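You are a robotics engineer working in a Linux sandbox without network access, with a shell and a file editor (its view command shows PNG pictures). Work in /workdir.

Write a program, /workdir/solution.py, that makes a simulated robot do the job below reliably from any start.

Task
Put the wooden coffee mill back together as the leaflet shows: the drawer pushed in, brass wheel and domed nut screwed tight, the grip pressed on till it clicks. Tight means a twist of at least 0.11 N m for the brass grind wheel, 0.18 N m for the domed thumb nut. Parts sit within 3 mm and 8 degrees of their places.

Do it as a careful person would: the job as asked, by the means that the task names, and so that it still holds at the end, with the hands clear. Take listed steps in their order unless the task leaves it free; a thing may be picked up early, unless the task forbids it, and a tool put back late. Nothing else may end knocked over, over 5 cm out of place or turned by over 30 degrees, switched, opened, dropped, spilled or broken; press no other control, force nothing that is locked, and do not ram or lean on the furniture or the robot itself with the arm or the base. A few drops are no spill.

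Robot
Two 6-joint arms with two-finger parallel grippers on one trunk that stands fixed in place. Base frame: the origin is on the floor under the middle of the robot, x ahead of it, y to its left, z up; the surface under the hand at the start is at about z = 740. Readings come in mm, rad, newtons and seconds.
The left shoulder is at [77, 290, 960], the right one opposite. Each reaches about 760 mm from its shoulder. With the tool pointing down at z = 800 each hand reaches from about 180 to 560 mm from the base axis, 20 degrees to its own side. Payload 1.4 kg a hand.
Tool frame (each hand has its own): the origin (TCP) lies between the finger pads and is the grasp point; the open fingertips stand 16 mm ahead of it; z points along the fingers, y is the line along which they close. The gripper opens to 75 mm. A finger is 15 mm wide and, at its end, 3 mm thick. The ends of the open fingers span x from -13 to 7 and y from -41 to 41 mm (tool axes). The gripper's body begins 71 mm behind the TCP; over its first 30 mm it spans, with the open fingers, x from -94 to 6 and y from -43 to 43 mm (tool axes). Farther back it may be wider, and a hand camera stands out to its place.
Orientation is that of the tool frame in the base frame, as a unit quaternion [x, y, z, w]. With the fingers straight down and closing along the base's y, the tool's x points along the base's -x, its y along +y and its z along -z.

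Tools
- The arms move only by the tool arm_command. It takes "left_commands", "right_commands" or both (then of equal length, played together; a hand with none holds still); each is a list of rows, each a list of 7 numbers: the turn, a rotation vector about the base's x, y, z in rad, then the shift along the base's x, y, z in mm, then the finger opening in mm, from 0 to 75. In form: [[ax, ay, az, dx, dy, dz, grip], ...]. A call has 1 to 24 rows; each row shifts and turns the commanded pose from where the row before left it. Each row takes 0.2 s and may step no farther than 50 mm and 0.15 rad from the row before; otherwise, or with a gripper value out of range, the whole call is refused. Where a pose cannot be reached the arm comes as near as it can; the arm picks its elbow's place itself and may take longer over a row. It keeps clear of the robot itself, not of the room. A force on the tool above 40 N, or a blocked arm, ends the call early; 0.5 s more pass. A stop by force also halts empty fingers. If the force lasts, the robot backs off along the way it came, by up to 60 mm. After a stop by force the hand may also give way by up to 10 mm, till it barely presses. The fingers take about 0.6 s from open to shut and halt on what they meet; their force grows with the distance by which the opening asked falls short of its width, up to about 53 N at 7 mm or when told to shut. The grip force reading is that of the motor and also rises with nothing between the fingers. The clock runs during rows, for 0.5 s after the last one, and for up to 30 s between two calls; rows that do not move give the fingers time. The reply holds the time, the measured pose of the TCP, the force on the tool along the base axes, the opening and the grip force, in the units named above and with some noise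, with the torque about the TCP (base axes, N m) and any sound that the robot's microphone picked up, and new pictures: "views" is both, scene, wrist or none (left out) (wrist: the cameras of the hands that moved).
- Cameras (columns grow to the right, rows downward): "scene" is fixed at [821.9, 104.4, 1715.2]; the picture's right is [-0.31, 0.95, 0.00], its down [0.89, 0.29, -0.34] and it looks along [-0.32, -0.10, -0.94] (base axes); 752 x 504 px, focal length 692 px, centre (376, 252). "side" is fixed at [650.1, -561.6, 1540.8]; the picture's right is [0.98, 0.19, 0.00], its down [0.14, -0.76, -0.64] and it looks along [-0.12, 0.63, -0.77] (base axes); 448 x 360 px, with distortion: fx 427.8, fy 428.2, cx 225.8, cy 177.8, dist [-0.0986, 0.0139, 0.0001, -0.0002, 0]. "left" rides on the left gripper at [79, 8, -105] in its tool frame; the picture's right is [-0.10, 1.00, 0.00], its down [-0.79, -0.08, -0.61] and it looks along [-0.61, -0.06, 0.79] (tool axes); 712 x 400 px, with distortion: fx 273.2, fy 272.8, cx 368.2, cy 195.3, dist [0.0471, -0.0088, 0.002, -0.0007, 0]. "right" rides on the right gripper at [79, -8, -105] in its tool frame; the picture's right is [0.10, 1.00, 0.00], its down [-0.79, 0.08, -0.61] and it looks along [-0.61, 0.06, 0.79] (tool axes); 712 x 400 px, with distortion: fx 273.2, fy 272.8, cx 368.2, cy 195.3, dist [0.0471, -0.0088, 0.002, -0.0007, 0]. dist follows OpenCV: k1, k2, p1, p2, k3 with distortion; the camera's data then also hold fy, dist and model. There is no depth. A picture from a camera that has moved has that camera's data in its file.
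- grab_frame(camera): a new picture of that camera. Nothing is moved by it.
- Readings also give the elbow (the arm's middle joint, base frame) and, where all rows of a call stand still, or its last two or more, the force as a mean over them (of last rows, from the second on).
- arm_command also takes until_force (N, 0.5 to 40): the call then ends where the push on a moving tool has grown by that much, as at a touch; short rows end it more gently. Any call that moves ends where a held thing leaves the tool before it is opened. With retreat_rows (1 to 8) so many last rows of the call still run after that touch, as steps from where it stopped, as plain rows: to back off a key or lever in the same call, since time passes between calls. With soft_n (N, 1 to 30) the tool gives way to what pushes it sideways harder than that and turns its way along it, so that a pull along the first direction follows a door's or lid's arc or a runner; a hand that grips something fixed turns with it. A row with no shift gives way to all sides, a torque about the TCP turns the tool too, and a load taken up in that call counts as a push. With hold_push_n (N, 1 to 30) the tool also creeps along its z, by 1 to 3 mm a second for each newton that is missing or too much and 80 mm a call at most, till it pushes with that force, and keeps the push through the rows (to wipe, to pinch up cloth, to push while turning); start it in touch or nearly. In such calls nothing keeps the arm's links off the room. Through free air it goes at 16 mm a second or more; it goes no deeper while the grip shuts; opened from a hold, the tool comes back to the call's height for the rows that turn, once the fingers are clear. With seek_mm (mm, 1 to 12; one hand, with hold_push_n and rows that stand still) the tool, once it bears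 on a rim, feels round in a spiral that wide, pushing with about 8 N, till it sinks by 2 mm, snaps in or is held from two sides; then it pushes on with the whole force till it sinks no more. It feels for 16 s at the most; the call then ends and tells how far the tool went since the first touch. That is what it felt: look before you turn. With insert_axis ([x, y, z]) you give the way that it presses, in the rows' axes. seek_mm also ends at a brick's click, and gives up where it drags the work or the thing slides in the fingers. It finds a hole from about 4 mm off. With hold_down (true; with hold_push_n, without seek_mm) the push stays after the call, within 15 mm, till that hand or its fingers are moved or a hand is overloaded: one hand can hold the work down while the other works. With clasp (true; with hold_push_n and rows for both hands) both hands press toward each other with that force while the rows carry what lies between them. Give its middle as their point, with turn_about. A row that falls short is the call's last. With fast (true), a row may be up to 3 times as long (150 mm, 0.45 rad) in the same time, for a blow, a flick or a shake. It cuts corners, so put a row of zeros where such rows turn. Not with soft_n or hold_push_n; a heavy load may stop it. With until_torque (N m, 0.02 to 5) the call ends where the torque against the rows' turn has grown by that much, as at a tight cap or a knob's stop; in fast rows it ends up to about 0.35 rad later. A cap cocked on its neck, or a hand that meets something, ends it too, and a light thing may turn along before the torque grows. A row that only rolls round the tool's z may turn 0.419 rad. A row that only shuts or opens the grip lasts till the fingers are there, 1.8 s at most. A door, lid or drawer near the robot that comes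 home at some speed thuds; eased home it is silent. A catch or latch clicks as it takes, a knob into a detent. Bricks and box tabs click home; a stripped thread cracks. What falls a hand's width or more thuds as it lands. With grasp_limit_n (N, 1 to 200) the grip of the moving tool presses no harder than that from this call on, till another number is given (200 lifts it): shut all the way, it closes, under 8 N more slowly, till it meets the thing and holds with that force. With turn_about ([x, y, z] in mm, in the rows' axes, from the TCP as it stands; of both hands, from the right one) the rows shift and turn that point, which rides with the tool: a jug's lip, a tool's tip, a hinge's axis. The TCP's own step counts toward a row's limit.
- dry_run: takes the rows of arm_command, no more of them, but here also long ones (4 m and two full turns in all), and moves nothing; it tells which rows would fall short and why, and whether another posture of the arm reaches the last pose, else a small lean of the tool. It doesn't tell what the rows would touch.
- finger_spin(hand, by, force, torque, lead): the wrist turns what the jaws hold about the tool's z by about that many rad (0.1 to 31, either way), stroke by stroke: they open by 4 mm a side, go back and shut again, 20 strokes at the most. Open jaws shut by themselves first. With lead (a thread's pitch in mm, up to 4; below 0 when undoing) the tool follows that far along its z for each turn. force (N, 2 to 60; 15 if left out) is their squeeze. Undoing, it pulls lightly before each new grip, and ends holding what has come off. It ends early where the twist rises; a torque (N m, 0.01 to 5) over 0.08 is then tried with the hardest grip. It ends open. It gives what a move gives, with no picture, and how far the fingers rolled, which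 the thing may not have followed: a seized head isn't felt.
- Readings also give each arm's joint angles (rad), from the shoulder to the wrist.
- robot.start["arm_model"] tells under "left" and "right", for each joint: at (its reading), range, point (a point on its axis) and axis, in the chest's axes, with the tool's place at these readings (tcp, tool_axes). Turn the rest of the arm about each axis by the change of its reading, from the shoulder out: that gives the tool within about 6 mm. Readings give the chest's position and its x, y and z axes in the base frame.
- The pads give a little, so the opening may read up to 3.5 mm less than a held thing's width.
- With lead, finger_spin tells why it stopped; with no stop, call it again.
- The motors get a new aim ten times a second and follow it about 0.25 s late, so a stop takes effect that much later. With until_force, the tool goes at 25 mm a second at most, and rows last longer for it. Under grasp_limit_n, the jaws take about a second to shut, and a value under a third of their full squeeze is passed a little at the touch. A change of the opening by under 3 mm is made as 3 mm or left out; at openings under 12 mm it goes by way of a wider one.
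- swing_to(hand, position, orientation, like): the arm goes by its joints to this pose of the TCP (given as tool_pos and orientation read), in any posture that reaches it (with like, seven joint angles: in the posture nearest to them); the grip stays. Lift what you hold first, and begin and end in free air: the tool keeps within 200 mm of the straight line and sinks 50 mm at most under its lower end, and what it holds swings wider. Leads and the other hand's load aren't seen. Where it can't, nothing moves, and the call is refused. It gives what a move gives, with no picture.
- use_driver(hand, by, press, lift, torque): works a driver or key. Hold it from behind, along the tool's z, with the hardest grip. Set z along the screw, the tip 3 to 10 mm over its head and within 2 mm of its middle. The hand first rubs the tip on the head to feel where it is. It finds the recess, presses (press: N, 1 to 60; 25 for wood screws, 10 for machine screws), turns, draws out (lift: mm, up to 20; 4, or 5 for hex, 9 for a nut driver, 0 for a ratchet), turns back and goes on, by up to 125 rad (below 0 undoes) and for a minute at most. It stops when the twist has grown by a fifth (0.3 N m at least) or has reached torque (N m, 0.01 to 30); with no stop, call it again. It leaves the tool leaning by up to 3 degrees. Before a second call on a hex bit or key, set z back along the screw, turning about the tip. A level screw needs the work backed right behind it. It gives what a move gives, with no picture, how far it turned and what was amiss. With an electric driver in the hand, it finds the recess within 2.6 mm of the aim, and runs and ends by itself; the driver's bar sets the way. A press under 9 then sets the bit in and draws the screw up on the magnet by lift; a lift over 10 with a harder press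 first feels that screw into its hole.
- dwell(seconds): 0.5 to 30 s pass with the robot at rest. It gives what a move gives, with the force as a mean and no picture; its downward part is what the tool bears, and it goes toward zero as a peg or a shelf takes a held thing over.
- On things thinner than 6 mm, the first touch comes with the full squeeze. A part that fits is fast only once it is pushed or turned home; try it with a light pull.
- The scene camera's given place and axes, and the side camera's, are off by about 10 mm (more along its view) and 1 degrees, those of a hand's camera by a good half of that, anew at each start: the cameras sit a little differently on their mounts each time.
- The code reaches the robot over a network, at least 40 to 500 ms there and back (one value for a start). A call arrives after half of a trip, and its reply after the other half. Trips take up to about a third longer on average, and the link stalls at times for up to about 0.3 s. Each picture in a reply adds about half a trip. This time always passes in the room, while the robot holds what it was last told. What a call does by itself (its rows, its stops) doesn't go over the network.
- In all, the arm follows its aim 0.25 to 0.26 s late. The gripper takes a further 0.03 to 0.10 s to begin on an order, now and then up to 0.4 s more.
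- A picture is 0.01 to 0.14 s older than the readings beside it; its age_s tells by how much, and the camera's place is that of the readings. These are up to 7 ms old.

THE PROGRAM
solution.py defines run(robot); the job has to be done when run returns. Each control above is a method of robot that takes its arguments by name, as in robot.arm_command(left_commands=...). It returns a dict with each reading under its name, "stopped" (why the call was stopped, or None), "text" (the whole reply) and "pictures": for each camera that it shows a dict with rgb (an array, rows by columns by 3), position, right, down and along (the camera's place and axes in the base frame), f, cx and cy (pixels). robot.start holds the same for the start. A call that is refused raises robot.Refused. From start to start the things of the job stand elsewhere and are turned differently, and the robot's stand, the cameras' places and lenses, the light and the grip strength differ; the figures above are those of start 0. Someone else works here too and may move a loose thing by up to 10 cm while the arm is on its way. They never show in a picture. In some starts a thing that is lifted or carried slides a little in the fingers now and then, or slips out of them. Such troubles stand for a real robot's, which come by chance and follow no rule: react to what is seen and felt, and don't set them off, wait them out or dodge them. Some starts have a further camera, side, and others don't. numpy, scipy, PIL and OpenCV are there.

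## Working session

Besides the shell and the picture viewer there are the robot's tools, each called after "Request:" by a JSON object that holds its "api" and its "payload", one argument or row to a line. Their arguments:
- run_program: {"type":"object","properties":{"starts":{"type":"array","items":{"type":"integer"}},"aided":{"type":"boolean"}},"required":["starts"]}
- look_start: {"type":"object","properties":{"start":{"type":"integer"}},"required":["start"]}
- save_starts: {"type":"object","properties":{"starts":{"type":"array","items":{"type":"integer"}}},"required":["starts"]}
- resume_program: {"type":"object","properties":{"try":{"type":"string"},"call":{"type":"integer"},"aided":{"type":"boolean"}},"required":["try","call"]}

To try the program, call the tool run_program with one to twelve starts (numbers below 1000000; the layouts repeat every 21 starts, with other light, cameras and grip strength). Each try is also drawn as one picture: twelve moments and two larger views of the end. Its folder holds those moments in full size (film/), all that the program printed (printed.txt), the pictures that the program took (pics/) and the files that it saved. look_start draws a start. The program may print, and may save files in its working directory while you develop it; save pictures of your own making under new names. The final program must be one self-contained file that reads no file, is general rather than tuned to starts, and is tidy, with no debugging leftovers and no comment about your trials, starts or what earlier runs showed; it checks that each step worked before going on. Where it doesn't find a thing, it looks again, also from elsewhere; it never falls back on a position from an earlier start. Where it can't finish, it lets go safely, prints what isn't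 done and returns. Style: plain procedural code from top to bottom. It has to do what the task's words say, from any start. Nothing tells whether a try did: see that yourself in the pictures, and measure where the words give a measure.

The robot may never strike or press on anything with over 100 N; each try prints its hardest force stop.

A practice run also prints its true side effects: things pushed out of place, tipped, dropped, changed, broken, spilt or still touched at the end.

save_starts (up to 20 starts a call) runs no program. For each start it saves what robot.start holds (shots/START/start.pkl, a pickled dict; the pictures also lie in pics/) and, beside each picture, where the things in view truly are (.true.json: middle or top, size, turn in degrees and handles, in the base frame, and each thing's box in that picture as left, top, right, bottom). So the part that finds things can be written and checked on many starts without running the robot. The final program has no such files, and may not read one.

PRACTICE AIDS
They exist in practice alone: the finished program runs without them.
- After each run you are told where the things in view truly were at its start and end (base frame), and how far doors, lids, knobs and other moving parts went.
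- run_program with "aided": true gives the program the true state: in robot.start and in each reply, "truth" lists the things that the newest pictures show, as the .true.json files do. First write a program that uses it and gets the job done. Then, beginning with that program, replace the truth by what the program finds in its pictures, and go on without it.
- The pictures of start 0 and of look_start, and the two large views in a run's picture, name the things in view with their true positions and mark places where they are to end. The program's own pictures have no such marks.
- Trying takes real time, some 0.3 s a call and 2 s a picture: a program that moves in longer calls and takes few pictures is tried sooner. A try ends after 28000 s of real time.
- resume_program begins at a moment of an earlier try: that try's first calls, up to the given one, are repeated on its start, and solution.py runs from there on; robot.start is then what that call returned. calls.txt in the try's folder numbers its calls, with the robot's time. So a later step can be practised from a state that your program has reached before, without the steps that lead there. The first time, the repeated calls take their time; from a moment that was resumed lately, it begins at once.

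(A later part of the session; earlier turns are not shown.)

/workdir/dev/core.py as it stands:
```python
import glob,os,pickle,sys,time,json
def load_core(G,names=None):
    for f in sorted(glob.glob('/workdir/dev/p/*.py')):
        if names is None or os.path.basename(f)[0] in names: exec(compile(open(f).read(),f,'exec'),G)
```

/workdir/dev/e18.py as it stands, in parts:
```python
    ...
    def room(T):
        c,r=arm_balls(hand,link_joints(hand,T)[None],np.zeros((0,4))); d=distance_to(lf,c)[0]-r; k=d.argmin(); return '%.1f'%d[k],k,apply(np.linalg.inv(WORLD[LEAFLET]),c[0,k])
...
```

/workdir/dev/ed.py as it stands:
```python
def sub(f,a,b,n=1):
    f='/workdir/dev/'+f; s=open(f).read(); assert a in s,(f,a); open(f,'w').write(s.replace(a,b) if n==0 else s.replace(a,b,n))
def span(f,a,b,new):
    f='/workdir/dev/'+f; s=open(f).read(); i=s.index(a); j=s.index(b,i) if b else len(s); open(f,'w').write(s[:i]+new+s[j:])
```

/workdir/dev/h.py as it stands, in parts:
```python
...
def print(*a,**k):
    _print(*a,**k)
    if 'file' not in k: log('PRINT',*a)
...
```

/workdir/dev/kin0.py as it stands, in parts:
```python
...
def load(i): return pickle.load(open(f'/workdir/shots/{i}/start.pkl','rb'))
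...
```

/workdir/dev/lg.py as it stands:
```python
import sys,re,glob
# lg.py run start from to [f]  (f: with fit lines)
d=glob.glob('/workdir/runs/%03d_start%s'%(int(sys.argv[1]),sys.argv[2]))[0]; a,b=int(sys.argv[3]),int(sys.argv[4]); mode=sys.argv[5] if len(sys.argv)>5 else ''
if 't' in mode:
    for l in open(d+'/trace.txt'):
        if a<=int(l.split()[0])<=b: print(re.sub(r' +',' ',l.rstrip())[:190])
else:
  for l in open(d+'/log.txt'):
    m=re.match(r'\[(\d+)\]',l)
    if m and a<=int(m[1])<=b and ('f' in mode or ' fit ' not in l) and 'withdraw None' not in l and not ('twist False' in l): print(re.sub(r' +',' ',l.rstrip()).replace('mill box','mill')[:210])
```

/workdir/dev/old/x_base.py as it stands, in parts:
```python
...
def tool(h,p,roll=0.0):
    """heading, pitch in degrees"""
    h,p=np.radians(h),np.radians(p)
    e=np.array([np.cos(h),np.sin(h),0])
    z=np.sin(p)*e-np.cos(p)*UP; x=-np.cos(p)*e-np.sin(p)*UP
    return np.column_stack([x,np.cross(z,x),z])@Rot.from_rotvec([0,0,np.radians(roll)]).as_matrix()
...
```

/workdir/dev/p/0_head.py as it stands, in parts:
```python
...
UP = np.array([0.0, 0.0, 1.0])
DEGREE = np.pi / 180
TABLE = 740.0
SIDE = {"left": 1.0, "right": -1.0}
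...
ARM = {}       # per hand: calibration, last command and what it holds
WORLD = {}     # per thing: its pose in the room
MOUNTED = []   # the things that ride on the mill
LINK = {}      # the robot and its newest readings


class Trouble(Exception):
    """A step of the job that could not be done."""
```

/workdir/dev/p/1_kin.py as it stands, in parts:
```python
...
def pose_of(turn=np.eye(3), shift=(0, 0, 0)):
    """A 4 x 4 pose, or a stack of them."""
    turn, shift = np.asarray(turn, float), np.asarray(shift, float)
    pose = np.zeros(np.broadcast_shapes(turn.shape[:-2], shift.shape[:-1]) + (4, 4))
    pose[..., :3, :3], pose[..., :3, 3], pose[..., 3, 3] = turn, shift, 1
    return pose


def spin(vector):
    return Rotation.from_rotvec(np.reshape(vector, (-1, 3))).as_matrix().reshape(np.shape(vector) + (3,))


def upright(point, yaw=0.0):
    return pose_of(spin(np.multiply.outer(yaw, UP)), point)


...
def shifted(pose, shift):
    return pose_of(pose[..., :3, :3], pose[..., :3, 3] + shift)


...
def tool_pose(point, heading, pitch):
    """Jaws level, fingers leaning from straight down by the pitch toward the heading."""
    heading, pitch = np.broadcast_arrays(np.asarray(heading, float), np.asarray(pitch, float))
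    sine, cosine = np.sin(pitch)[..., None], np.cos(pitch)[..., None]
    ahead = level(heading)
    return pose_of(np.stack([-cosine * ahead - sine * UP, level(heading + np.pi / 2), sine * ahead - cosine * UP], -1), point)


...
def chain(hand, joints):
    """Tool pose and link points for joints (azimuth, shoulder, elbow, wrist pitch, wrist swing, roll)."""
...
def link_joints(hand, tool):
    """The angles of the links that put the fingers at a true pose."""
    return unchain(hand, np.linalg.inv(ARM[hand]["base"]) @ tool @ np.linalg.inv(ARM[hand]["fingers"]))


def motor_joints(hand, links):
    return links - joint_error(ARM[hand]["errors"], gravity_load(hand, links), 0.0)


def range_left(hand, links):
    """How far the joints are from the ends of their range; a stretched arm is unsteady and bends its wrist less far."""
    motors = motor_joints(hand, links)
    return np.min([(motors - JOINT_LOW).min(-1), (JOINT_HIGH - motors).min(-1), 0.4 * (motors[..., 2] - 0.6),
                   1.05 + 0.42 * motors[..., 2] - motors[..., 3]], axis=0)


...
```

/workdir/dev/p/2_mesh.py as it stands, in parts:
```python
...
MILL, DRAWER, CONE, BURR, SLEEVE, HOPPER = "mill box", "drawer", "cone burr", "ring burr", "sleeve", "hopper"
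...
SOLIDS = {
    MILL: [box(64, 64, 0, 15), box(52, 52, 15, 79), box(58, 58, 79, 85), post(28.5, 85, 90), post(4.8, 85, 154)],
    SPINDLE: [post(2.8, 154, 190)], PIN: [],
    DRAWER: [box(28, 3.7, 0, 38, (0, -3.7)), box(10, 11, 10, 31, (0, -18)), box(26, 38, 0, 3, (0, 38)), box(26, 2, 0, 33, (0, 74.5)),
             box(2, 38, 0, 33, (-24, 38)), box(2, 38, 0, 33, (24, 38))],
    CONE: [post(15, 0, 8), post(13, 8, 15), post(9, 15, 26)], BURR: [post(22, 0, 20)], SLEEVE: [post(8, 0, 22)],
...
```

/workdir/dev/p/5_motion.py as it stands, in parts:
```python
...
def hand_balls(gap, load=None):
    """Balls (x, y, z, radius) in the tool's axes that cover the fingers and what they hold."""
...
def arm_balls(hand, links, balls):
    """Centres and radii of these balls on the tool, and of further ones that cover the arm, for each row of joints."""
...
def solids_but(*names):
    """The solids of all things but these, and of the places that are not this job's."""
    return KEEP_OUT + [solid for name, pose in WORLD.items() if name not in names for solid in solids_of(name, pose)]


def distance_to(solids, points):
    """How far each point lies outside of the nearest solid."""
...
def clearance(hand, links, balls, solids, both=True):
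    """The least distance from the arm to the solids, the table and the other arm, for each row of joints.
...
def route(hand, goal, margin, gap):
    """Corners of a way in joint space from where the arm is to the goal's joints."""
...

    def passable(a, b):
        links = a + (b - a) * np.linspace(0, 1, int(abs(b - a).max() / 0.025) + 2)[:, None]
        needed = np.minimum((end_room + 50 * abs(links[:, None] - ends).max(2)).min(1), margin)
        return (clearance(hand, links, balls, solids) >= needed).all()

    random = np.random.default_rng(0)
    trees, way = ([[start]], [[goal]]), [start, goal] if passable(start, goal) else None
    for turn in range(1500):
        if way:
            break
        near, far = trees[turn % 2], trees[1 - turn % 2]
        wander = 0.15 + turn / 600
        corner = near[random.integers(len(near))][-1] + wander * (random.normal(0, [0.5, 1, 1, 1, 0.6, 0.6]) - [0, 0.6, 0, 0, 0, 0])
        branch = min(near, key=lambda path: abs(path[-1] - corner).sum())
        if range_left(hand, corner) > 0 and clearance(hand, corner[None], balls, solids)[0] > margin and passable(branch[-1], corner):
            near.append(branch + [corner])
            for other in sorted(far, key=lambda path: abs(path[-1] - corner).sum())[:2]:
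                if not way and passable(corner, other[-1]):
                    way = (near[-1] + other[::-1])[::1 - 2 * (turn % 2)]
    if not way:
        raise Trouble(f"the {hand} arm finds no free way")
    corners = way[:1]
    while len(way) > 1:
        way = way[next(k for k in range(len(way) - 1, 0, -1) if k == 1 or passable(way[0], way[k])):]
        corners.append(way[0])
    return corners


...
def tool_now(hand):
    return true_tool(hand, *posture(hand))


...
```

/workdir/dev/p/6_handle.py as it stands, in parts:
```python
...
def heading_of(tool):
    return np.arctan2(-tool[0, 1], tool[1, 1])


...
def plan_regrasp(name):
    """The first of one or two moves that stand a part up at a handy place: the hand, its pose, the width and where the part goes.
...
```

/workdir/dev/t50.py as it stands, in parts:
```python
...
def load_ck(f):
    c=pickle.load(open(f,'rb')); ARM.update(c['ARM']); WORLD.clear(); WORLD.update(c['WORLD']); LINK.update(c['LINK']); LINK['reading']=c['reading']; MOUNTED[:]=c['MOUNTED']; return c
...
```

```bash
cd /workdir/dev; python3 lg.py 53 26 250 295 | cut -c1-220 | head -60; python3 lg.py 53 26 255 295 t | tail -32
```

```text
[250] CK sleeve call 250 t 491.0 cpu 74
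[254] take hopper right hd 61 p 40 [ 450.6 -259.4 740. ] lean 0 cpu 75
[260] shut at [30.9 0.3 45.9]
[262] took hopper gap 20.1
[262] ease 123
[263] PRINT [263] STOP stopped in row 4 (right hand): the held thing left the tool; the commanded pose is now the measured one
[263] STOP stopped in row 4 (right hand): the held thing left the tool; the commanded pose is now the measured one
[263] PRINT Trying again, as the hopper slipped out of the fingers.
[265] overlook
[274] overlook
[283] cands hopper 1 | 0.34 0.73 [ 427. -238.] 64
[283] cands hopper 8 | 0.29 0.71 [ 428. -238.] 64 | 0.20 0.71 [ 427. -238.] 64
[288] cands hopper 2 | 0.28 0.66 [ 429. -239.] 64 | 0.24 0.66 [ 429. -239.] 64
[289] examined hopper True [ 428.6 -238.6 774. ] 65 TRUE [432.0, -239.0, 774.0] tilt 65 yaw 84.0
[289] regrasp hopper right hd -60 p 28 jaw 54 w 20 to [ 520. -200. 764.4] lean 0 hd -100 p -15 cpu 128
[289] take hopper right hd -60 p 28 jaw 54 [ 449.5 -245.6 763.5] lean 65 cpu 128
[289] PRINT Trying again, as the right arm finds no free way.
[290] regrasp hopper right hd -59 p 27 jaw 54 w 20 to [ 520. -200. 764.4] lean 0 hd -100 p -15 cpu 141
[290] take hopper right hd -59 p 27 jaw 54 [ 449. -244.8 763.5] lean 64 cpu 141
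[290] PRINT Trying again, as the right arm finds no free way.
[291] regrasp hopper right hd -59 p 27 jaw 54 w 20 to [ 520. -200. 764.4] lean 0 hd -100 p -15 cpu 154
[291] take hopper right hd -59 p 27 jaw 54 [ 448.9 -244.5 763.5] lean 64 cpu 154
[291] PRINT Trying again, as the right arm finds no free way.
[292] regrasp hopper right hd -59 p 27 jaw 54 w 20 to [ 520. -200. 764.4] lean 0 hd -100 p -15 cpu 166
[292] take hopper right hd -59 p 27 jaw 54 [ 448.9 -244.3 763.5] lean 64 cpu 166
[292] PRINT Trying again, as the right arm finds no free way.
[293] regrasp hopper right hd -59 p 27 jaw 54 w 20 to [ 520. -200. 764.4] lean 0 hd -100 p -15 cpu 180
[293] take hopper right hd -59 p 27 jaw 54 [ 448.8 -244.3 763.5] lean 64 cpu 180
[293] PRINT FAILED in hopper 293 ^^^^^^^^^^^^
[293] rss 286 cpu 185.257737553
255 follow travel r 16 t 504.6 [ 446.3 -264.8 835.7] hd 61 p 40 lag [ 0.5 -1.1 2.4] 0.3 F [0.3 0. 0. ] gap 34.6 0.1
257 follow glide r 8 t 507.1 [ 448.8 -266.1 800.1] hd 61 p 40 lag [ 2.1 -1.5 2.8] 0.3 F [-0.3 0.1 -0.4] gap 34.6 0.0
258 follow glide r 5 t 508.7 [ 447. -265.6 796.1] hd 61 p 40 lag [ 0.6 -1.6 2.9] 0.5 F [-0.5 -0.7 0.5] gap 34.6 0.1
259 settle g r 2 t 509.7 [ 448.1 -264.6 794.7] hd 61 p 40 lag [-1.6 -1.8 0.6] 0.4 F [ 0.3 0.7 -1. ] gap 34.6 0.1
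260 settle g r 2 t 510.6 [ 449.1 -263.7 795.2] hd 61 p 40 lag [-1.2 -1.4 -1.1] 0.4 F [-0.1 -0.5 -0.7] gap 34.6 0.1
261 shut_on g r 3 t 512.0 [ 449. -262.9 795.3] hd 62 p 40 lag [-1.2 -0.9 -1. ] 0.4 F [ 0.2 -0.5 -0.6] gap 20.1 58.4
262 follow glide r 8 t 514.2 [ 449.8 -264. 836.1] hd 61 p 40 lag [-3.7 -0.2 -6.6] 1.3 F [ 0.1 -0.3 -1.8] gap 20.1 58.7
263 follow travel r 13 t 515.7 [ 480. -231.9 868.2] hd 63 p 41 lag [ 3.5 -302.4 -191.4] 15.3 F [ 1.8 -0.1 -0.5] gap 0.0 40.2
264 follow travel r 15 t 519.3 [ 390.4 -399.3 1021.3] hd -0 p 20 lag [ 0.8 1.1 -1.4] 0.2 F [ 0.6 0. -0.3] gap 0.0 40.1
266 follow travel l 12 t 522.5 [ 469.9 328.5 1010.6] hd -40 p 24 lag [-0.6 0.1 0.9] 0.2 F [-0.8 -1. -0.5] gap 75.0 0.1
268 follow travel l 14 t 526.0 [ 469.5 257.8 1009.6] hd -0 p 24 lag [ 0.1 -1.3 -0.7] 0.5 F [ 0.6 -0.1 0.4] gap 75.0 0.1
270 follow travel l 11 t 528.8 [ 398.1 119.4 1009.7] hd -0 p 23 lag [ 0.3 -1.2 -0.1] 0.5 F [-0.2 0. -0.3] gap 75.0 0.1
272 follow travel l 19 t 533.3 [ 419.7 166.8 1010.5] hd -70 p 24 lag [-0.4 -2.4 0.6] 0.3 F [ 0.2 -0.2 0.7] gap 75.0 0.0
274 follow travel l 15 t 537.0 [ 390. 398.1 1018.9] hd -0 p 20 lag [ 0.8 -2.4 -1.1] 0.7 F [-0.2 -0.3 -0.1] gap 75.0 0.0
275 follow travel r 13 t 540.5 [ 470.1 -329.3 1011.1] hd 40 p 24 lag [-0.3 -0.7 1.3] 0.4 F [-1.2 -0.5 -0.8] gap 74.7 0.1
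277 follow travel r 14 t 544.1 [ 470. -260.1 1008.1] hd -0 p 24 lag [ 0.3 -0.1 -2.2] 0.6 F [0.5 0.6 0.4] gap 74.7 0.1
279 follow travel r 11 t 546.9 [ 399.9 -121. 1007.9] hd -0 p 24 lag [ 1.5 0.2 -1.9] 0.4 F [ 0.3 -0.5 0.2] gap 74.7 0.1
281 follow travel r 19 t 551.4 [ 420.4 -170.4 1010. ] hd 70 p 24 lag [-0.1 -0.2 0.1] 0.3 F [-0.3 0.4 -0.1] gap 74.7 0.0
283 follow travel r 15 t 555.1 [ 389.5 -400. 1019. ] hd -0 p 20 lag [ 0.2 0.9 -1. ] 0.4 F [ 1.1 0.1 -0.6] gap 74.7 0.1
284 follow travel r 16 t 588.8 [ 410.1 -221.3 875.3] hd -35 p 9 lag [ 1. -0.1 3.1] 0.4 F [0. 1.1 0.2] gap 74.7 0.0
286 follow travel r 19 t 593.5 [ 406.2 -251.6 870.3] hd 42 p 19 lag [-0.4 -0.2 -1.5] 0.4 F [0.2 0.4 0.6] gap 74.7 0.1
288 follow travel r 11 t 596.4 [ 389.3 -400.8 1022. ] hd 0 p 20 lag [-0. 0.5 -0.7] 0.4 F [-1. -0.1 -0.4] gap 74.7 0.1
```

```bash
cd /workdir/dev; ls ../runs/053_start26/fit_28[89]* ../runs/053_start26/fit_29*; cat t50.py | head -30; cat t63.py | head -30; cat mk.sh; cat lay.py | head -30
```

```text
../runs/053_start26/fit_288_hopper.pkl
from lay import *
import time
def load_ck(f):
    c=pickle.load(open(f,'rb')); ARM.update(c['ARM']); WORLD.clear(); WORLD.update(c['WORLD']); LINK.update(c['LINK']); LINK['reading']=c['reading']; MOUNTED[:]=c['MOUNTED']; return c
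if __name__=='__main__':
    load_ck('/workdir/runs/047_start11/ck_cal.pkl')
    for n in WORLD: print(n,WORLD[n][:3,3],round(np.degrees(yaw_of(WORLD[n]))))
    start=WORLD[MILL]; fixed=KEEP_OUT+solids_of(LEAFLET,WORLD[LEAFLET]); pitches=PITCHES[2:11,0]
    out=[]
    for x in range(-45,76,15):
      for y in range(-45,61,15):
        for turn in range(0,-90,-8):
            mill=nudged(start,np.array([x,y,0,0,0,turn*DEGREE]))
            tools=np.array([grasp_pose(DRAWER,drawer_pose(mill,o,l),0,pitches) for o,l in DRAWER_WAY])
            rl=range_left('right',link_joints('right',tools)).min(0).max()
            if rl<0.02: continue
            sw=distance_to(fixed,swept_by_mill(mill)).min()
            solids,balls=fixed+solids_of(MILL,mill)+solids_of(SPINDLE,mill),hand_balls('right',41)
            room=room_for('right',tools,balls,solids,False).min(0).max(); pr=knob_push(mill,solids)[0]
            out.append((min(room,pr,sw-3),x,y,turn,rl,sw,room,pr))
    for o in sorted(out)[::-1][:14]: print(np.array(o))
from lay import *
from t50 import load_ck
def tdesc(tool): return 'hd %.0f pitch %.0f jaw %.0f'%(np.degrees(np.arctan2(tool[1,2],tool[0,2])),np.degrees(np.arccos(-tool[2,2])),np.degrees(np.arcsin(tool[2,1])))
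def show(name,tag):
    t=time.time(); r=plan_fetch(name); s=''
    if r: old=WORLD[name]; WORLD[name]=r[3]; s='%s %s to %s handy %s'%(r[0],tdesc(r[1]),r[3][:2,3],is_handy(name)); WORLD[name]=old
    print(tag,name,WORLD[name][:2,3],s or 'NONE','%.0fs'%(time.time()-t),flush=True)
load_ck('/workdir/runs/050_start18/ck_crank.pkl'); show(NUT,'18'); WORLD[GRIP]=upright([560,180,740]); show(NUT,'18 no grip')
for p in ([705,8],[722,8],[730,10],[700,-20],[715,-25],[770,150]):
    WORLD[NUT]=upright([*p,TABLE]); print(is_handy(NUT),end=' '); show(NUT,'')
#!/bin/bash
cd /workdir/dev; cat "$@" > ../solution.py; python3 -m py_compile ../solution.py && echo built
from core import *; load_core(globals())
import kin0
np.set_printoptions(precision=1,suppress=True,linewidth=170)
NAMES={'table mill box':MILL,'grounds tray':DRAWER,'cone burr':CONE,'ring burr':BURR,'white sleeve':SLEEVE,'green hopper':HOPPER,'brass grind wheel':WHEEL,'red lock ring':LOCK,'black crank':CRANK,'domed thumb nut':NUT,'wooden crank grip':GRIP,'leaflet':LEAFLET}
ORIGIN={CRANK:[-38,0,0],DRAWER:[0,-23.6,0]}
def true_world(T):
    return {NAMES[n]:upright([*t['centre'][:2],TABLE],np.radians(t['yaw']))@upright(ORIGIN.get(NAMES[n],[0,0,0])) for n,t in T.items() if n in NAMES}
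def setup(i):
    WORLD.clear(); WORLD.update(true_world(kin0.truth(i))); r={}; WORLD[SPINDLE]=WORLD[MILL]; MOUNTED[:]=[SPINDLE]; WORLD.setdefault(LEAFLET,upright([272,WORLD[MILL][1,3]+7,TABLE],np.pi/2))
    for f in glob.glob(f'/workdir/runs/0[13]*_start{i}/ck_cal.pkl'): L=pickle.load(open(f,'rb'))['WORLD'][LEAFLET]; WORLD[LEAFLET]=upright([*L[:2,3],TABLE],yaw_of(L))
    for h in SIDE:
        e=USUAL_ERRORS.copy(); aim=tool_pose([400,430*SIDE[h],1000],0,.2)
        ARM[h]=dict(errors=e,base=base_of(h,e),fingers=np.eye(4),aim=aim,load=None,opening=75,mount=pose_of(np.eye(3),[79,8*SIDE[h],-105]))
        r[h+'_orientation']=Rotation.from_matrix(aim[:3,:3]).as_quat(); r[h+'_tool_pos']=aim[:3,3]; r[h+'_finger_gap']=75
    LINK['reading']=r
def fat(v): v['image']=cv2.GaussianBlur(v['rgb'],(0,0),0.6); return v
def load_run(i,pat='036'):
    D=pickle.load(open(glob.glob(f'/workdir/runs/{pat}_start{i}/views.pkl')[-1],'rb')); ARM.update(D['ARM'])
    for v in D['views']+[D['scene'],D['late']]+D['extra']+D['early']: fat(v)
    return Dls: cannot access '../runs/053_start26/fit_29*': No such file or directory
```

```bash
cd /workdir/dev; cat p/1_kin.py
```

```text
# ---------------------------------------------------------------- poses

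def pose_of(turn=np.eye(3), shift=(0, 0, 0)):
    """A 4 x 4 pose, or a stack of them."""
    turn, shift = np.asarray(turn, float), np.asarray(shift, float)
    pose = np.zeros(np.broadcast_shapes(turn.shape[:-2], shift.shape[:-1]) + (4, 4))
    pose[..., :3, :3], pose[..., :3, 3], pose[..., 3, 3] = turn, shift, 1
    return pose


def spin(vector):
    return Rotation.from_rotvec(np.reshape(vector, (-1, 3))).as_matrix().reshape(np.shape(vector) + (3,))


def upright(point, yaw=0.0):
    return pose_of(spin(np.multiply.outer(yaw, UP)), point)


def apply(pose, points):
    return np.asarray(points, float) @ pose[:3, :3].T + pose[:3, 3]


def shifted(pose, shift):
    return pose_of(pose[..., :3, :3], pose[..., :3, 3] + shift)


def nudged(pose, step):
    """The pose shifted by step[:3] and turned about its own origin by step[3:], both in room axes."""
    return pose_of(spin(step[..., 3:]) @ pose[..., :3, :3], pose[..., :3, 3] + step[..., :3])


def step_between(start, end):
    turn = Rotation.from_matrix(end[..., :3, :3] @ np.swapaxes(start[..., :3, :3], -1, -2))
    return np.concatenate([end[..., :3, 3] - start[..., :3, 3], turn.as_rotvec()], -1)


def swung(pose, point, angle):
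    """The pose turned about the vertical through a point."""
    return upright(point, angle) @ shifted(pose, -np.asarray(point, float))


def yaw_of(pose):
    return np.arctan2(pose[..., 1, 0] - pose[..., 0, 1], pose[..., 0, 0] + pose[..., 1, 1])


def lean_of(pose):
    return np.arccos(np.clip(pose[..., 2, 2], -1, 1))


def wrapped(angle, period=2 * np.pi):
    return (angle + period / 2) % period - period / 2


def level(angle):
    """The horizontal unit vector of a heading."""
    return np.stack([np.cos(angle), np.sin(angle), np.zeros_like(angle)], -1)


def tool_pose(point, heading, pitch):
    """Jaws level, fingers leaning from straight down by the pitch toward the heading."""
    heading, pitch = np.broadcast_arrays(np.asarray(heading, float), np.asarray(pitch, float))
    sine, cosine = np.sin(pitch)[..., None], np.cos(pitch)[..., None]
    ahead = level(heading)
    return pose_of(np.stack([-cosine * ahead - sine * UP, level(heading + np.pi / 2), sine * ahead - cosine * UP], -1), point)


# ---------------------------------------------------------------- the arms

def chain(hand, joints):
    """Tool pose and link points for joints (azimuth, shoulder, elbow, wrist pitch, wrist swing, roll)."""
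    azimuth, shoulder, elbow, wrist, swing, roll = np.moveaxis(np.asarray(joints, float)[..., None], -2, 0)
    out, across = level(azimuth[..., 0]), level(azimuth[..., 0] + np.pi / 2)

    def way(angle):
        return np.sin(angle) * out + np.cos(angle) * UP

    root = ARM_ROOT * [1, SIDE[hand], 1] + 20 * out
    knee = root + UPPER_ARM * way(shoulder)
    bend = knee + 60 * way(shoulder + elbow - np.pi / 2)
    cuff = bend + 245 * way(shoulder + elbow)
    palm = cuff + 74 * way(shoulder + elbow + wrist)
    under = way(shoulder + elbow + wrist + np.pi / 2)
    z = np.cos(swing) * way(shoulder + elbow + wrist) + np.sin(swing) * across
    x = np.cos(roll) * under + np.sin(roll) * np.cross(z, under)
    tool = pose_of(np.stack([x, np.cross(z, x), z], -1), palm + TOOL_AHEAD * z + TOOL_ASIDE * x)
    return tool, (root, knee, bend, cuff, palm, under)


def unchain(hand, tool):
    """The joints that give a tool pose; out of reach, the elbow comes out straight."""
    x, z = tool[..., :3, 0], tool[..., :3, 2]
    palm = tool[..., :3, 3] - TOOL_AHEAD * z - TOOL_ASIDE * x - ARM_ROOT * [1, SIDE[hand], 1]
    azimuth = np.arctan2(palm[..., 1], palm[..., 0])
    out = level(azimuth)
    swing = np.arcsin(np.clip((z * level(azimuth + np.pi / 2)).sum(-1), -1, 1))
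    pitch = np.arctan2((z * out).sum(-1), -z[..., 2])
    reach, rise = (palm * out).sum(-1) - 20 - 74 * np.sin(pitch), palm[..., 2] + 74 * np.cos(pitch)
    fold = np.arccos(np.clip((reach ** 2 + rise ** 2 - UPPER_ARM ** 2 - FOREARM ** 2) / (2 * UPPER_ARM * FOREARM), -1, 1))
    shoulder = np.arctan2(reach, rise) - np.arctan2(FOREARM * np.sin(fold), UPPER_ARM + FOREARM * np.cos(fold))
    elbow = fold + np.arctan2(60, 245)
    under = -np.cos(pitch)[..., None] * out - np.sin(pitch)[..., None] * UP
    roll = np.arctan2((x * np.cross(z, under)).sum(-1), (x * under).sum(-1))
    return np.stack([azimuth, shoulder, elbow, np.pi - pitch - shoulder - elbow, swing, roll], -1)


def gravity_load(hand, joints):
    """The torque of the arm's own weight on each joint, in N m."""
    tool, (root, knee, bend, cuff, palm, _) = chain(hand, joints[..., None, :] + 1e-4 * np.eye(7, 6))
    energy = 9.81e-3 * (0.735 * (root + knee) + 0.49 * (bend + cuff) + 0.235 * (cuff + palm)
                        + 1.1 * palm + 73.5 * tool[..., :3, 2])[..., 2]
    return (energy[..., 6:] - energy[..., :6]) / 1e-4


def joint_error(errors, load, lag):
    """How far the links stand from the motors' readings: offset, sag under their weight, and play."""
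    return errors[..., OFFSET] + errors[..., SAG] * load + errors[..., PLAY] * np.clip(lag, -0.008, 0.008)


def base_of(hand, errors):
    root = ARM_ROOT * [1, SIDE[hand], 1]
    return nudged(upright(root), errors[..., BASE]) @ upright(-root)


def mount_of(hand, errors):
    return nudged(ARM[hand]["mount"], errors[..., MOUNT])


def true_tool(hand, joints, lag):
    """Where the fingers truly are when the motors read these joints and trail their aim by lag."""
    arm = ARM[hand]
    return arm["base"] @ chain(hand, joints + joint_error(arm["errors"], gravity_load(hand, joints), lag))[0] @ arm["fingers"]


def link_joints(hand, tool):
    """The angles of the links that put the fingers at a true pose."""
    return unchain(hand, np.linalg.inv(ARM[hand]["base"]) @ tool @ np.linalg.inv(ARM[hand]["fingers"]))


def motor_joints(hand, links):
    return links - joint_error(ARM[hand]["errors"], gravity_load(hand, links), 0.0)


def range_left(hand, links):
    """How far the joints are from the ends of their range; a stretched arm is unsteady and bends its wrist less far."""
    motors = motor_joints(hand, links)
    return np.min([(motors - JOINT_LOW).min(-1), (JOINT_HIGH - motors).min(-1), 0.4 * (motors[..., 2] - 0.6),
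                   1.05 + 0.42 * motors[..., 2] - motors[..., 3]], axis=0)


def jacobian(hand, joints):
    """For each joint, the tool's shift (m) and turn per rad."""
    tools = chain(hand, joints[..., None, :] + 1e-5 * np.eye(7, 6))[0]
    return step_between(tools[..., 6:, :, :].repeat(6, -3).reshape(-1, 4, 4), tools[..., :6, :, :].reshape(-1, 4, 4)).reshape(
        joints.shape + (6,)) * np.repeat([1e2, 1e5], 3)
```

```bash
cd /workdir/dev; cat > t70.py <<'E'
from lay import *
from t50 import load_ck
load_ck('/workdir/runs/053_start26/ck_sleeve.pkl')
f=pickle.load(open('/workdir/runs/053_start26/fit_288_hopper.pkl','rb'))
WORLD.update(f['WORLD']); WORLD[HOPPER]=f['result'][0][HOPPER]
for h in SIDE:
    aim=chain(h,motor_joints(h,link_joints(h,tool_pose([390,400*SIDE[h],1020],0,20*DEGREE))))[0]; ARM[h]['aim']=aim; ARM[h]['load']=None
    LINK['reading'][h+'_orientation']=Rotation.from_matrix(aim[:3,:3]).as_quat(); LINK['reading'][h+'_tool_pos']=aim[:3,3]
for n in WORLD: print(n,WORLD[n][:3,3])
t=time.time(); hand,tool,width,pose=plan_regrasp(HOPPER); print(time.time()-t,hand,tool[:3,3],width)
for back in (0,20,40,60,80):
    g=shifted(tool,-back*tool[:3,2]); L=link_joints(hand,g); print(back,np.degrees(L),range_left(hand,L),clearance(hand,L[None],hand_balls(width+14),solids_but()),clearance(hand,L[None],hand_balls(width+14),solids_but(HOPPER)))
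g=shifted(tool,-40*tool[:3,2]); L=link_joints(hand,g)
c,r=arm_balls(hand,L[None],hand_balls(width+14)); room=np.minimum(distance_to(solids_but(),c),c[...,2]-TABLE)-r; k=np.argsort(room[0])[:6]; print(k,room[0,k],c[0,k],len(hand_balls(34)))
t=time.time()
try: print(len(route(hand,L,14,width+14)))
except Trouble as e: print(e)
print(time.time()-t)
E
PYTHONPATH=. python3 t70.py
```

```text
Traceback (most recent call last):
  File "/workdir/dev/t70.py", line 1, in <module>
    from lay import *
  File "/workdir/dev/lay.py", line 1, in <module>
    from core import *; load_core(globals())
                        ~~~~~~~~~^^^^^^^^^^^
  File "/workdir/dev/core.py", line 4, in load_core
    if names is None or os.path.basename(f)[0] in names: exec(compile(open(f).read(),f,'exec'),G)
                                                         ~~~~^^^^^^^^^^^^^^^^^^^^^^^^^^^^^^^^^^^^
  File "/workdir/dev/p/0_head.py", line 2, in <module>
    import cv2
ModuleNotFoundError: No module named 'cv2'
```

```bash
cd /workdir/dev; echo $PYTHONPATH; python3 t70.py
```

```text
mill box [452.5   5.6 740. ]
leaflet [270.3   6.9 742.4]
hopper [ 437.6 -216.8  788.9]
drawer [496.4  -0.3 754. ]
ring burr [452.5   5.1 826.4]
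crank [484.9 125.4 740. ]
brass wheel [414.9 112.1 740. ]
lock ring [547.8 113.3 740. ]
grip [537.6 218.1 740. ]
cone burr [452.    5.3 825.8]
domed nut [561.  170.7 740. ]
sleeve [452.5   5.6 851.2]
spindle [452.5   5.6 740. ]
9.010748147964478 right [ 438.  -225.5  789.4] 52
0 [  -5.4   44.5   97.9   48.9   54.  -103.1] 0.1631910624523938 [6.5] [14.5]
20 [  -7.7   44.2   95.3   54.9   53.5 -107.1] 0.09491008556434144 [9.8] [25.9]
40 [ -10.1   44.2   92.5   60.8   52.8 -110.8] 0.029506744782948235 [22.5] [37.4]
60 [ -12.4   44.4   89.3   66.5   52.1 -114.4] -0.03267554286931462 [39.2] [48.9]
80 [ -14.6   44.9   85.8   72.2   51.2 -117.7] -0.09142496271792488 [57.3] [60.3]
[ 3 31  2 30  1 29] [22.5 22.5 23.  23.  24.2 24.2] [[ 404.7 -250.9  800.4]
 [ 473.1 -248.1  800.4]
 [ 404.7 -248.4  803.9]
 [ 473.  -245.7  803.9]
 [ 404.6 -246.   807.4]
 [ 472.9 -243.2  807.4]] 56
2
0.020827531814575195
```

```bash
cd /workdir/dev; sed -i "s|WORLD\[HOPPER\]=f\['result'\]\[0\]\[HOPPER\]|z=np.array([-20.9,7,10.5]); z/=np.linalg.norm(z); a=np.cross(UP,z); WORLD[HOPPER]=pose_of(spin(a/np.linalg.norm(a)*np.arccos(z[2])),[449.5,-245.6,763.5])@upright(np.zeros(3),float(sys.argv[1])*DEGREE)|; s|^from lay import \*|from lay import *; import sys|" t70.py; python3 t70.py 0 | tail -16;  python3 t70.py 15 | tail -16
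```

```text
sleeve [452.5   5.6 851.2]
spindle [452.5   5.6 740. ]
10.32344913482666 right [ 445.6 -240.4  778.4] 52
0 [ 12.4  55.8  72.   61.4 -14.8  23.8] 0.2606207760098999 [2.8] [21.2]
20 [ 13.1  54.7  69.4  65.2 -14.7  24.4] 0.24236174509724726 [1.4] [40.4]
40 [ 13.7  54.   66.3  69.3 -14.6  25.1] 0.22051796410107305 [4.] [47.8]
60 [ 14.3  53.6  62.5  73.6 -14.5  25.7] 0.16054361283144636 [18.] [47.7]
80 [ 14.9  53.6  58.1  78.1 -14.4  26.3] 0.08079988527750115 [33.8] [46.7]
[31  3 30  2  7 35] [4.  4.  5.6 5.6 8.6 8.6] [[ 437.1 -264.5  813.2]
 [ 448.8 -200.   793.6]
 [ 441.3 -265.3  813.1]
 [ 453.  -200.8  793.5]
 [ 450.3 -197.5  800.1]
 [ 438.3 -263.5  820.1]] 56
2
0.013001441955566406
sleeve [452.5   5.6 851.2]
spindle [452.5   5.6 740. ]
9.311567783355713 right [ 446.8 -243.9  778.4] 52
0 [ 5.4 59.2 66.2 66.5  0.8 22.3] 0.22039933709262802 [6.5] [27.6]
20 [ 5.4 58.4 63.  70.5  0.8 22.3] 0.1977294529158845 [5.9] [47.2]
40 [ 5.3 58.  59.1 74.8  0.8 22.2] 0.13910079789467988 [7.1] [57.9]
60 [ 5.3 58.1 54.4 79.4  0.8 22.2] 0.05521936106388825 [21.3] [57.9]
80 [ 5.2 58.8 48.6 84.5  0.8 22.2] -0.07630351326515505 [38.4] [57.]
[31  3 30  2 35  7] [ 7.1  7.1 10.3 10.3 11.3 11.3] [[ 437.3 -275.2  806.6]
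 [ 457.2 -209.9  802.9]
 [ 441.3 -276.4  805.9]
 [ 461.2 -211.1  802.1]
 [ 439.1 -276.2  813.4]
 [ 459.6 -209.4  809.5]] 56
2
0.014103889465332031
```

```bash
cd /workdir/dev; cat > t71.py <<'E'
from lay import *; import sys
from t50 import load_ck
load_ck('/workdir/runs/053_start26/ck_sleeve.pkl')
f=pickle.load(open('/workdir/runs/053_start26/fit_288_hopper.pkl','rb'))
WORLD.update(f['WORLD'])
def tdesc(tool): return 'hd %.0f p %.0f'%(np.degrees(heading_of(tool)),np.degrees(np.arctan2(-tool[2,0],-tool[2,2])))+(' jaw %.0f'%np.degrees(np.arcsin(tool[2,1])) if abs(tool[2,1])>.1 else '')
for h in SIDE:
    aim=chain(h,motor_joints(h,link_joints(h,tool_pose([390,400*SIDE[h],1020],0,20*DEGREE))))[0]; ARM[h]['aim']=aim; ARM[h]['load']=None
    LINK['reading'][h+'_orientation']=Rotation.from_matrix(aim[:3,:3]).as_quat(); LINK['reading'][h+'_tool_pos']=aim[:3,3]
z=np.array([-20.9,7,10.5]); z/=np.linalg.norm(z); a=np.cross(UP,z)
print(SOLIDS[HOPPER])
for yaw in (5,10,20,25,45,84):
    WORLD[HOPPER]=pose_of(spin(a/np.linalg.norm(a)*np.arccos(z[2])),[449.5,-245.6,763.5])@upright(np.zeros(3),yaw*DEGREE)
    hand,tool,width,pose=plan_regrasp(HOPPER); print(yaw,hand,tool[:3,3],tdesc(tool),width)
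    g=shifted(tool,-40*tool[:3,2]); L=link_joints(hand,g); print('  ',np.degrees(L),range_left(hand,L),clearance(hand,L[None],hand_balls(width+14),solids_but()))
    try: print('  ',len(route(hand,L,14,width+14)))
    except Trouble as e: print(e)
E
python3 t71.py
```

```text
[(array([[ 1.,  0.,  0.,  0.],
       [ 0.,  1.,  0.,  0.],
       [ 0.,  0.,  1., 10.],
       [ 0.,  0.,  0.,  1.]]), array([26., 26., 10.]), 26), (array([[ 1.,  0.,  0.,  0.],
       [ 0.,  1.,  0.,  0.],
       [ 0.,  0.,  1., 37.],
       [ 0.,  0.,  0.,  1.]]), array([42., 42., 12.]), 42)]
5 right [ 445.7 -239.4  778. ] hd -8 p -2 jaw -21 52
   [ 15.7  57.3  61.5  73.3 -18.4  25.6] 0.1645944912532813 [4.]
   3
10 right [ 445.8 -238.5  777.6] hd -5 p -3 jaw -26 52
   [ 17.7  61.   56.4  77.6 -22.   26.2] 0.0899378559058881 [4.]
   3
20 right [ 447.1 -242.9  778.3] hd -15 p -11 jaw -8 52
   [ 7.5 61.2 53.5 79.1 -3.2 23.1] 0.05363395981861063 [7.1]
   2
25 right [ 445.4 -241.3  778.6] hd -13 p -1 jaw -12 52
   [ 11.6  50.9  70.8  65.4 -10.8  24.6] 0.2519588961160866 [4.]
   2
45 right [ 442.5 -248.8  777.8] hd -31 p -3 jaw 24 52
   [ -6.7  36.1 100.6  37.1  22.4  24.3] 0.4603777446064971 [4.]
   2
84 right [ 406.7 -239.2  785.6] hd 99 p 31 jaw -62 20
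   [  -9.9   36.   168.1  -77.    46.2 -103.3] 0.06806091808237813 [8.2]
the right arm finds no free way
```

```bash
cd /workdir/dev; grep -n "KEEP_OUT =" -A4 p/2_mesh.py; cat >> t71.py <<'E'
balls,solids=hand_balls(width+14),solids_but()
start=link_joints(hand,tool_now(hand)); print(np.degrees(start))
links=start+(L-start)*np.linspace(0,1,21)[:,None]
print(clearance(hand,links,balls,solids))
random=np.random.default_rng(0); ok=0
for i in range(300):
    corner=L+0.3*(random.normal(0,[0.5,1,1,1,.6,.6])-[0,.6,0,0,0,0])
    links=L+(corner-L)*np.linspace(0,1,20)[:,None]
    c=clearance(hand,links,balls,solids); need=np.minimum(7.2+50*abs(links-L).max(1),14)
    ok+=np.array([range_left(hand,corner)>0,c[-1]>14,(c>=need).all(),range_left(hand,corner)>0 and (c>=need).all()],int)
print(ok)
c,r=arm_balls(hand,L[None],balls); room=np.minimum(distance_to(solids,c),c[...,2]-TABLE)-r; k=np.argsort(room[0])[:6]; print(k,room[0,k],c[0,k],len(balls))
E
sed -i 's/for yaw in (5,10,20,25,45,84)/for yaw in (84,)/' t71.py; python3 t71.py | tail -14
```

```text
118:KEEP_OUT = [box(150, 230, 0, 900), box(190, 300, TABLE, TABLE + 22, (570, -625)), box(190, 200, TABLE, TABLE + 45, (570, -715)),
119-            box(400, 200, TABLE, TABLE + 270, (500, 830)),
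120-            *((upright([261, -620, TABLE], np.pi / 2) @ pose, half + 4, 0.0) for pose, half, _ in SOLIDS[LEAFLET])]
121-WEIGHT = {DRAWER: 0.9, CONE: 0.5, BURR: 0.9, HOPPER: 1.3, WHEEL: 0.6, CRANK: 0.5, NUT: 0.5}
122-EXTENT = {name: np.linalg.norm(shape["points"], axis=1).max() for name, shape in SHAPES.items()}
       [ 0.,  0.,  1., 37.],
       [ 0.,  0.,  0.,  1.]]), array([42., 42., 12.]), 42)]
84 right [ 406.7 -239.2  785.6] hd 99 p 31 jaw -62 20
   [  -9.9   36.   168.1  -77.    46.2 -103.3] 0.06806091808237813 [8.2]
the right arm finds no free way
[-16.9   9.7  84.8  67.    5.1 -16.4]
[87.3 86.  81.4 78.7 75.4 71.7 67.6 63.4 59.1 49.7 34.6 21.6 10.8  2.3  4.   7.7  4.5 -1.4 -5.  -7.   8.2]
[ 81 102  12   1]
[ 3 31 30  2 35  7] [ 8.2  8.2 11.7 11.7 12.1 12.1] [[ 383.5 -260.3  779. ]
 [ 400.5 -257.7  811.1]
 [ 398.1 -254.4  812.1]
 [ 381.1 -257.   780. ]
 [ 395.7 -261.4  814.8]
 [ 378.  -264.1  781.4]] 56
```

```bash
cd /workdir/dev; cat ed.py; cp -r p p_bak53; cat > x.py <<'E'
from ed import *
span('p/5_motion.py','    def passable(a, b):','    if not way:\n        raise Trouble(f"the {hand} arm finds','''    def passable(a, b):
        links = a + (b - a) * np.linspace(1, 0, int(abs(b - a).max() / 0.025) + 2)[:, None]
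        needed = np.minimum((end_room + 50 * abs(links[:, None] - ends).max(2)).min(1), margin)
        return all((clearance(hand, links[part], balls, solids) >= needed[part]).all() for part in (slice(0, None, 9), slice(None)))

    trees, way = ([[start]], [[goal]]), [start, goal] if passable(start, goal) else None
    for turn in range(3000):
        if way:
            break
        near, far = trees[turn % 2], trees[1 - turn % 2]
        wander = RANDOM.uniform(0.2, 1) ** 2 * (0.3 + turn / 600)
        corner = near[RANDOM.integers(len(near))][-1] + wander * RANDOM.normal([0, -0.6, 0, 0, 0, 0], [0.5, 1, 1, 1, 0.6, 0.6])
        branch = min(near, key=lambda path: abs(path[-1] - corner).sum())
        if range_left(hand, corner) > 0 and passable(branch[-1], corner):
            near.append(branch + [corner])
            for other in sorted(far, key=lambda path: abs(path[-1] - corner).sum())[:2]:
                if not way and passable(corner, other[-1]):
                    way = (near[-1] + other[::-1])[::1 - 2 * (turn % 2)]
''')
sub('p/0_head.py','LINK = {}      # the robot and its newest readings\n','LINK = {}      # the robot and its newest readings\nRANDOM = np.random.default_rng(0)\n')
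E
python3 x.py; sed -n 75,115p p/5_motion.py
cat >> t71.py <<'E'
for i in range(10):
    t=time.time()
    try: w=np.array(route(hand,L,14,width+14)); print(len(w),abs(np.diff(w,axis=0)).max(1).sum(),time.time()-t)
    except Trouble as e: print(e,time.time()-t)
E
python3 t71.py | tail -10
```

```text
def sub(f,a,b,n=1):
    f='/workdir/dev/'+f; s=open(f).read(); assert a in s,(f,a); open(f,'w').write(s.replace(a,b) if n==0 else s.replace(a,b,n))
def span(f,a,b,new):
    f='/workdir/dev/'+f; s=open(f).read(); i=s.index(a); j=s.index(b,i) if b else len(s); open(f,'w').write(s[:i]+new+s[j:])

def route(hand, goal, margin, gap):
    """Corners of a way in joint space from where the arm is to the goal's joints."""
    arm = ARM[hand]
    balls, solids = hand_balls(gap, arm["load"]), solids_but(*(arm["load"] or ())[:1])
    start = link_joints(hand, tool_now(hand))
    ends = np.array([start, goal])
    end_room = np.minimum(clearance(hand, ends, balls, solids), margin) - 1

    def passable(a, b):
        links = a + (b - a) * np.linspace(1, 0, int(abs(b - a).max() / 0.025) + 2)[:, None]
        needed = np.minimum((end_room + 50 * abs(links[:, None] - ends).max(2)).min(1), margin)
        return all((clearance(hand, links[part], balls, solids) >= needed[part]).all() for part in (slice(0, None, 9), slice(None)))

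    trees, way = ([[start]], [[goal]]), [start, goal] if passable(start, goal) else None
    for turn in range(3000):
        if way:
            break
        near, far = trees[turn % 2], trees[1 - turn % 2]
        wander = RANDOM.uniform(0.2, 1) ** 2 * (0.3 + turn / 600)
        corner = near[RANDOM.integers(len(near))][-1] + wander * RANDOM.normal([0, -0.6, 0, 0, 0, 0], [0.5, 1, 1, 1, 0.6, 0.6])
        branch = min(near, key=lambda path: abs(path[-1] - corner).sum())
        if range_left(hand, corner) > 0 and passable(branch[-1], corner):
            near.append(branch + [corner])
            for other in sorted(far, key=lambda path: abs(path[-1] - corner).sum())[:2]:
                if not way and passable(corner, other[-1]):
                    way = (near[-1] + other[::-1])[::1 - 2 * (turn % 2)]
    if not way:
        raise Trouble(f"the {hand} arm finds no free way")
    corners = way[:1]
    while len(way) > 1:
        way = way[next(k for k in range(len(way) - 1, 0, -1) if k == 1 or passable(way[0], way[k])):]
        corners.append(way[0])
    return corners


# ---------------------------------------------------------------- moving

def read_pose(hand):
    reading = LINK["reading"]
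    return pose_of(Rotation.from_quat(reading[hand + "_orientation"]).as_matrix(), reading[hand + "_tool_pos"])
5 3.834165239735236 0.5616574287414551
4 2.8610338818704726 1.0093212127685547
4 3.014176503084847 1.6100780963897705
4 2.9477547958561523 0.6431000232696533
4 3.040238668982724 0.27535343170166016
4 3.6814841511766048 0.7619645595550537
4 2.8300455782318688 1.617349624633789
4 3.0398260068028016 0.871884822845459
3 2.7631831266235536 0.37888240814208984
4 2.95158204343869 0.7964451313018799
```

```bash
cd /workdir/dev; python3 lg.py 53 39 78 240 | cut -c1-200 | head -70
```

```text
[78] CK cal call 78 t 174.7 cpu 42
[79] shift [30. 15.] -72
[83] shut at [70.4 0.2 71.7]
[98] shifted [ 0.7 -0.4] 1.0 TRUE mill [0. 0. 0.] yaw 0.0 tilt 0 | mill [484. 25.] 13.0 0
[98] take drawer right hd 12 p 55 [ 723.1 -108.2 740. ] lean 0 cpu 57
[104] shut at [21. 14.7 23. ]
[106] took drawer gap 29.2
[112] drawer [ 0.1 -141.7 24.6] yaw 0.8 lean 7.3 TRUE drawer [ 3.1 -143.4 23. ] yaw 0.0 tilt 1 | mill [484. 25.] 13.0 0
[118] unsettled [1.9 0.5 2.2]
[123] drawer [ 6.4 -127.8 20. ] yaw -4.6 lean 4.3 TRUE drawer [ 5.1 -127.7 14. ] yaw -4.0 tilt 8 | mill [484. 25.] 13.0 0
[128] drawer [ -0.5 -140.9 26.3] yaw 1.0 lean 3.3 TRUE drawer [ -0.9 -140.3 23. ] yaw 1.0 tilt 4 | mill [484. 25.] 13.0 0
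[137] drawer [ 3.3 -128.2 17.4] yaw -3.8 lean 1.6 TRUE drawer [ 4.1 -127.5 14. ] yaw -4.0 tilt 2 | mill [484. 25.] 13.0 0
[142] drawer [ 0.8 -140.5 26.9] yaw 0.6 lean 0.5 TRUE drawer [ 0.7 -140.8 26. ] yaw 0.0 tilt 1 | mill [484. 25.] 13.0 0
[150] drawer [ 1.6 -128.2 17.5] yaw -3.8 lean 1.7 TRUE drawer [ 3.1 -127.3 14. ] yaw -4.0 tilt 2 | mill [484. 25.] 13.0 0
[155] drawer [ 0.6 -141.5 27.2] yaw 0.3 lean 0.3 TRUE drawer [ 1.6 -141. 26. ] yaw 0.0 tilt 1 | mill [484. 25.] 13.0 0
[163] drawer [ -0.7 -126.9 15.3] yaw -2.1 lean 1.1 TRUE drawer [ -0.9 -126.2 14. ] yaw -2.0 tilt 1 | mill [484. 25.] 13.0 0
[164] PRINT Trying again, as the drawer does not go into its slot.
[165] PRINT [165] STOP stopped in row 15 (right hand): the held thing left the tool; the commanded pose is now the measured one
[165] STOP stopped in row 15 (right hand): the held thing left the tool; the commanded pose is now the measured one
[165] EXTRA {'heard': 'thud'}
[165] PRINT Trying again, as the drawer slipped out of the fingers.
[167] overlook
[176] overlook
[185] cands drawer 1 | 0.45 0.80 [ 719. -147.] 0 | 0.41 0.71 [ 718. -147.] 176 | 0.30 0.60 [ 730. -128.] 0 | 0.26 0.57 [ 728. -126.] 176
[185] cands drawer 8 | 0.47 0.80 [ 719. -147.] 0 | 0.44 0.80 [ 719. -147.] 0 | 0.44 0.80 [ 719. -147.] 0 | 0.41 0.80 [ 719. -147.] 0
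[190] cands drawer 2 | 0.33 0.69 [ 719. -147.] 0 | 0.27 0.69 [ 719. -147.] 0 | 0.24 0.65 [ 719. -148.] 176 | 0.22 0.61 [ 720. -148.] 176
[191] examined drawer True [ 719.5 -147.2 759. ] 0 TRUE [711.0, -146.0, 759.0] tilt 0 yaw -31.0
[191] no regrasp drawer
[191] fetch drawer right hd 59 p 46 jaw -17 to [ 677.1 -219.3 740. ] cpu 121
[191] take drawer right hd 59 p 46 jaw -17 [ 707.5 -167.6 740. ] lean 0 cpu 121
[199] unsettled [ 0.4 1.4 -0. ]
[199] shut at [29. 4.1 7.4]
[200] PRINT Trying again, as the fingers have missed the drawer.
[204] no regrasp drawer
[204] fetch drawer right hd 59 p 46 jaw -17 to [ 676.7 -219.9 740. ] cpu 127
[204] take drawer right hd 59 p 46 jaw -17 [ 707.2 -168.2 740. ] lean 0 cpu 127
[209] shut at [27.3 4.9 7.8]
[210] PRINT Trying again, as the fingers have missed the drawer.
[214] no regrasp drawer
[214] fetch drawer right hd 59 p 46 jaw -17 to [ 676.8 -219. 740. ] cpu 132
[214] take drawer right hd 59 p 46 jaw -17 [ 707.3 -167.3 740. ] lean 0 cpu 132
[221] shut at [26.9 4.5 8.7]
[222] PRINT Trying again, as the fingers have missed the drawer.
[226] no regrasp drawer
[226] fetch drawer right hd 59 p 46 jaw -17 to [ 676.4 -217.4 740. ] cpu 138
[226] take drawer right hd 59 p 46 jaw -17 [ 706.9 -165.7 740. ] lean 0 cpu 138
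[231] shut at [27.4 4.8 8.4]
[232] PRINT FAILED in drawer 232 ion.py", line 1697, in take
[232] rss 272 cpu 138.051540151
```

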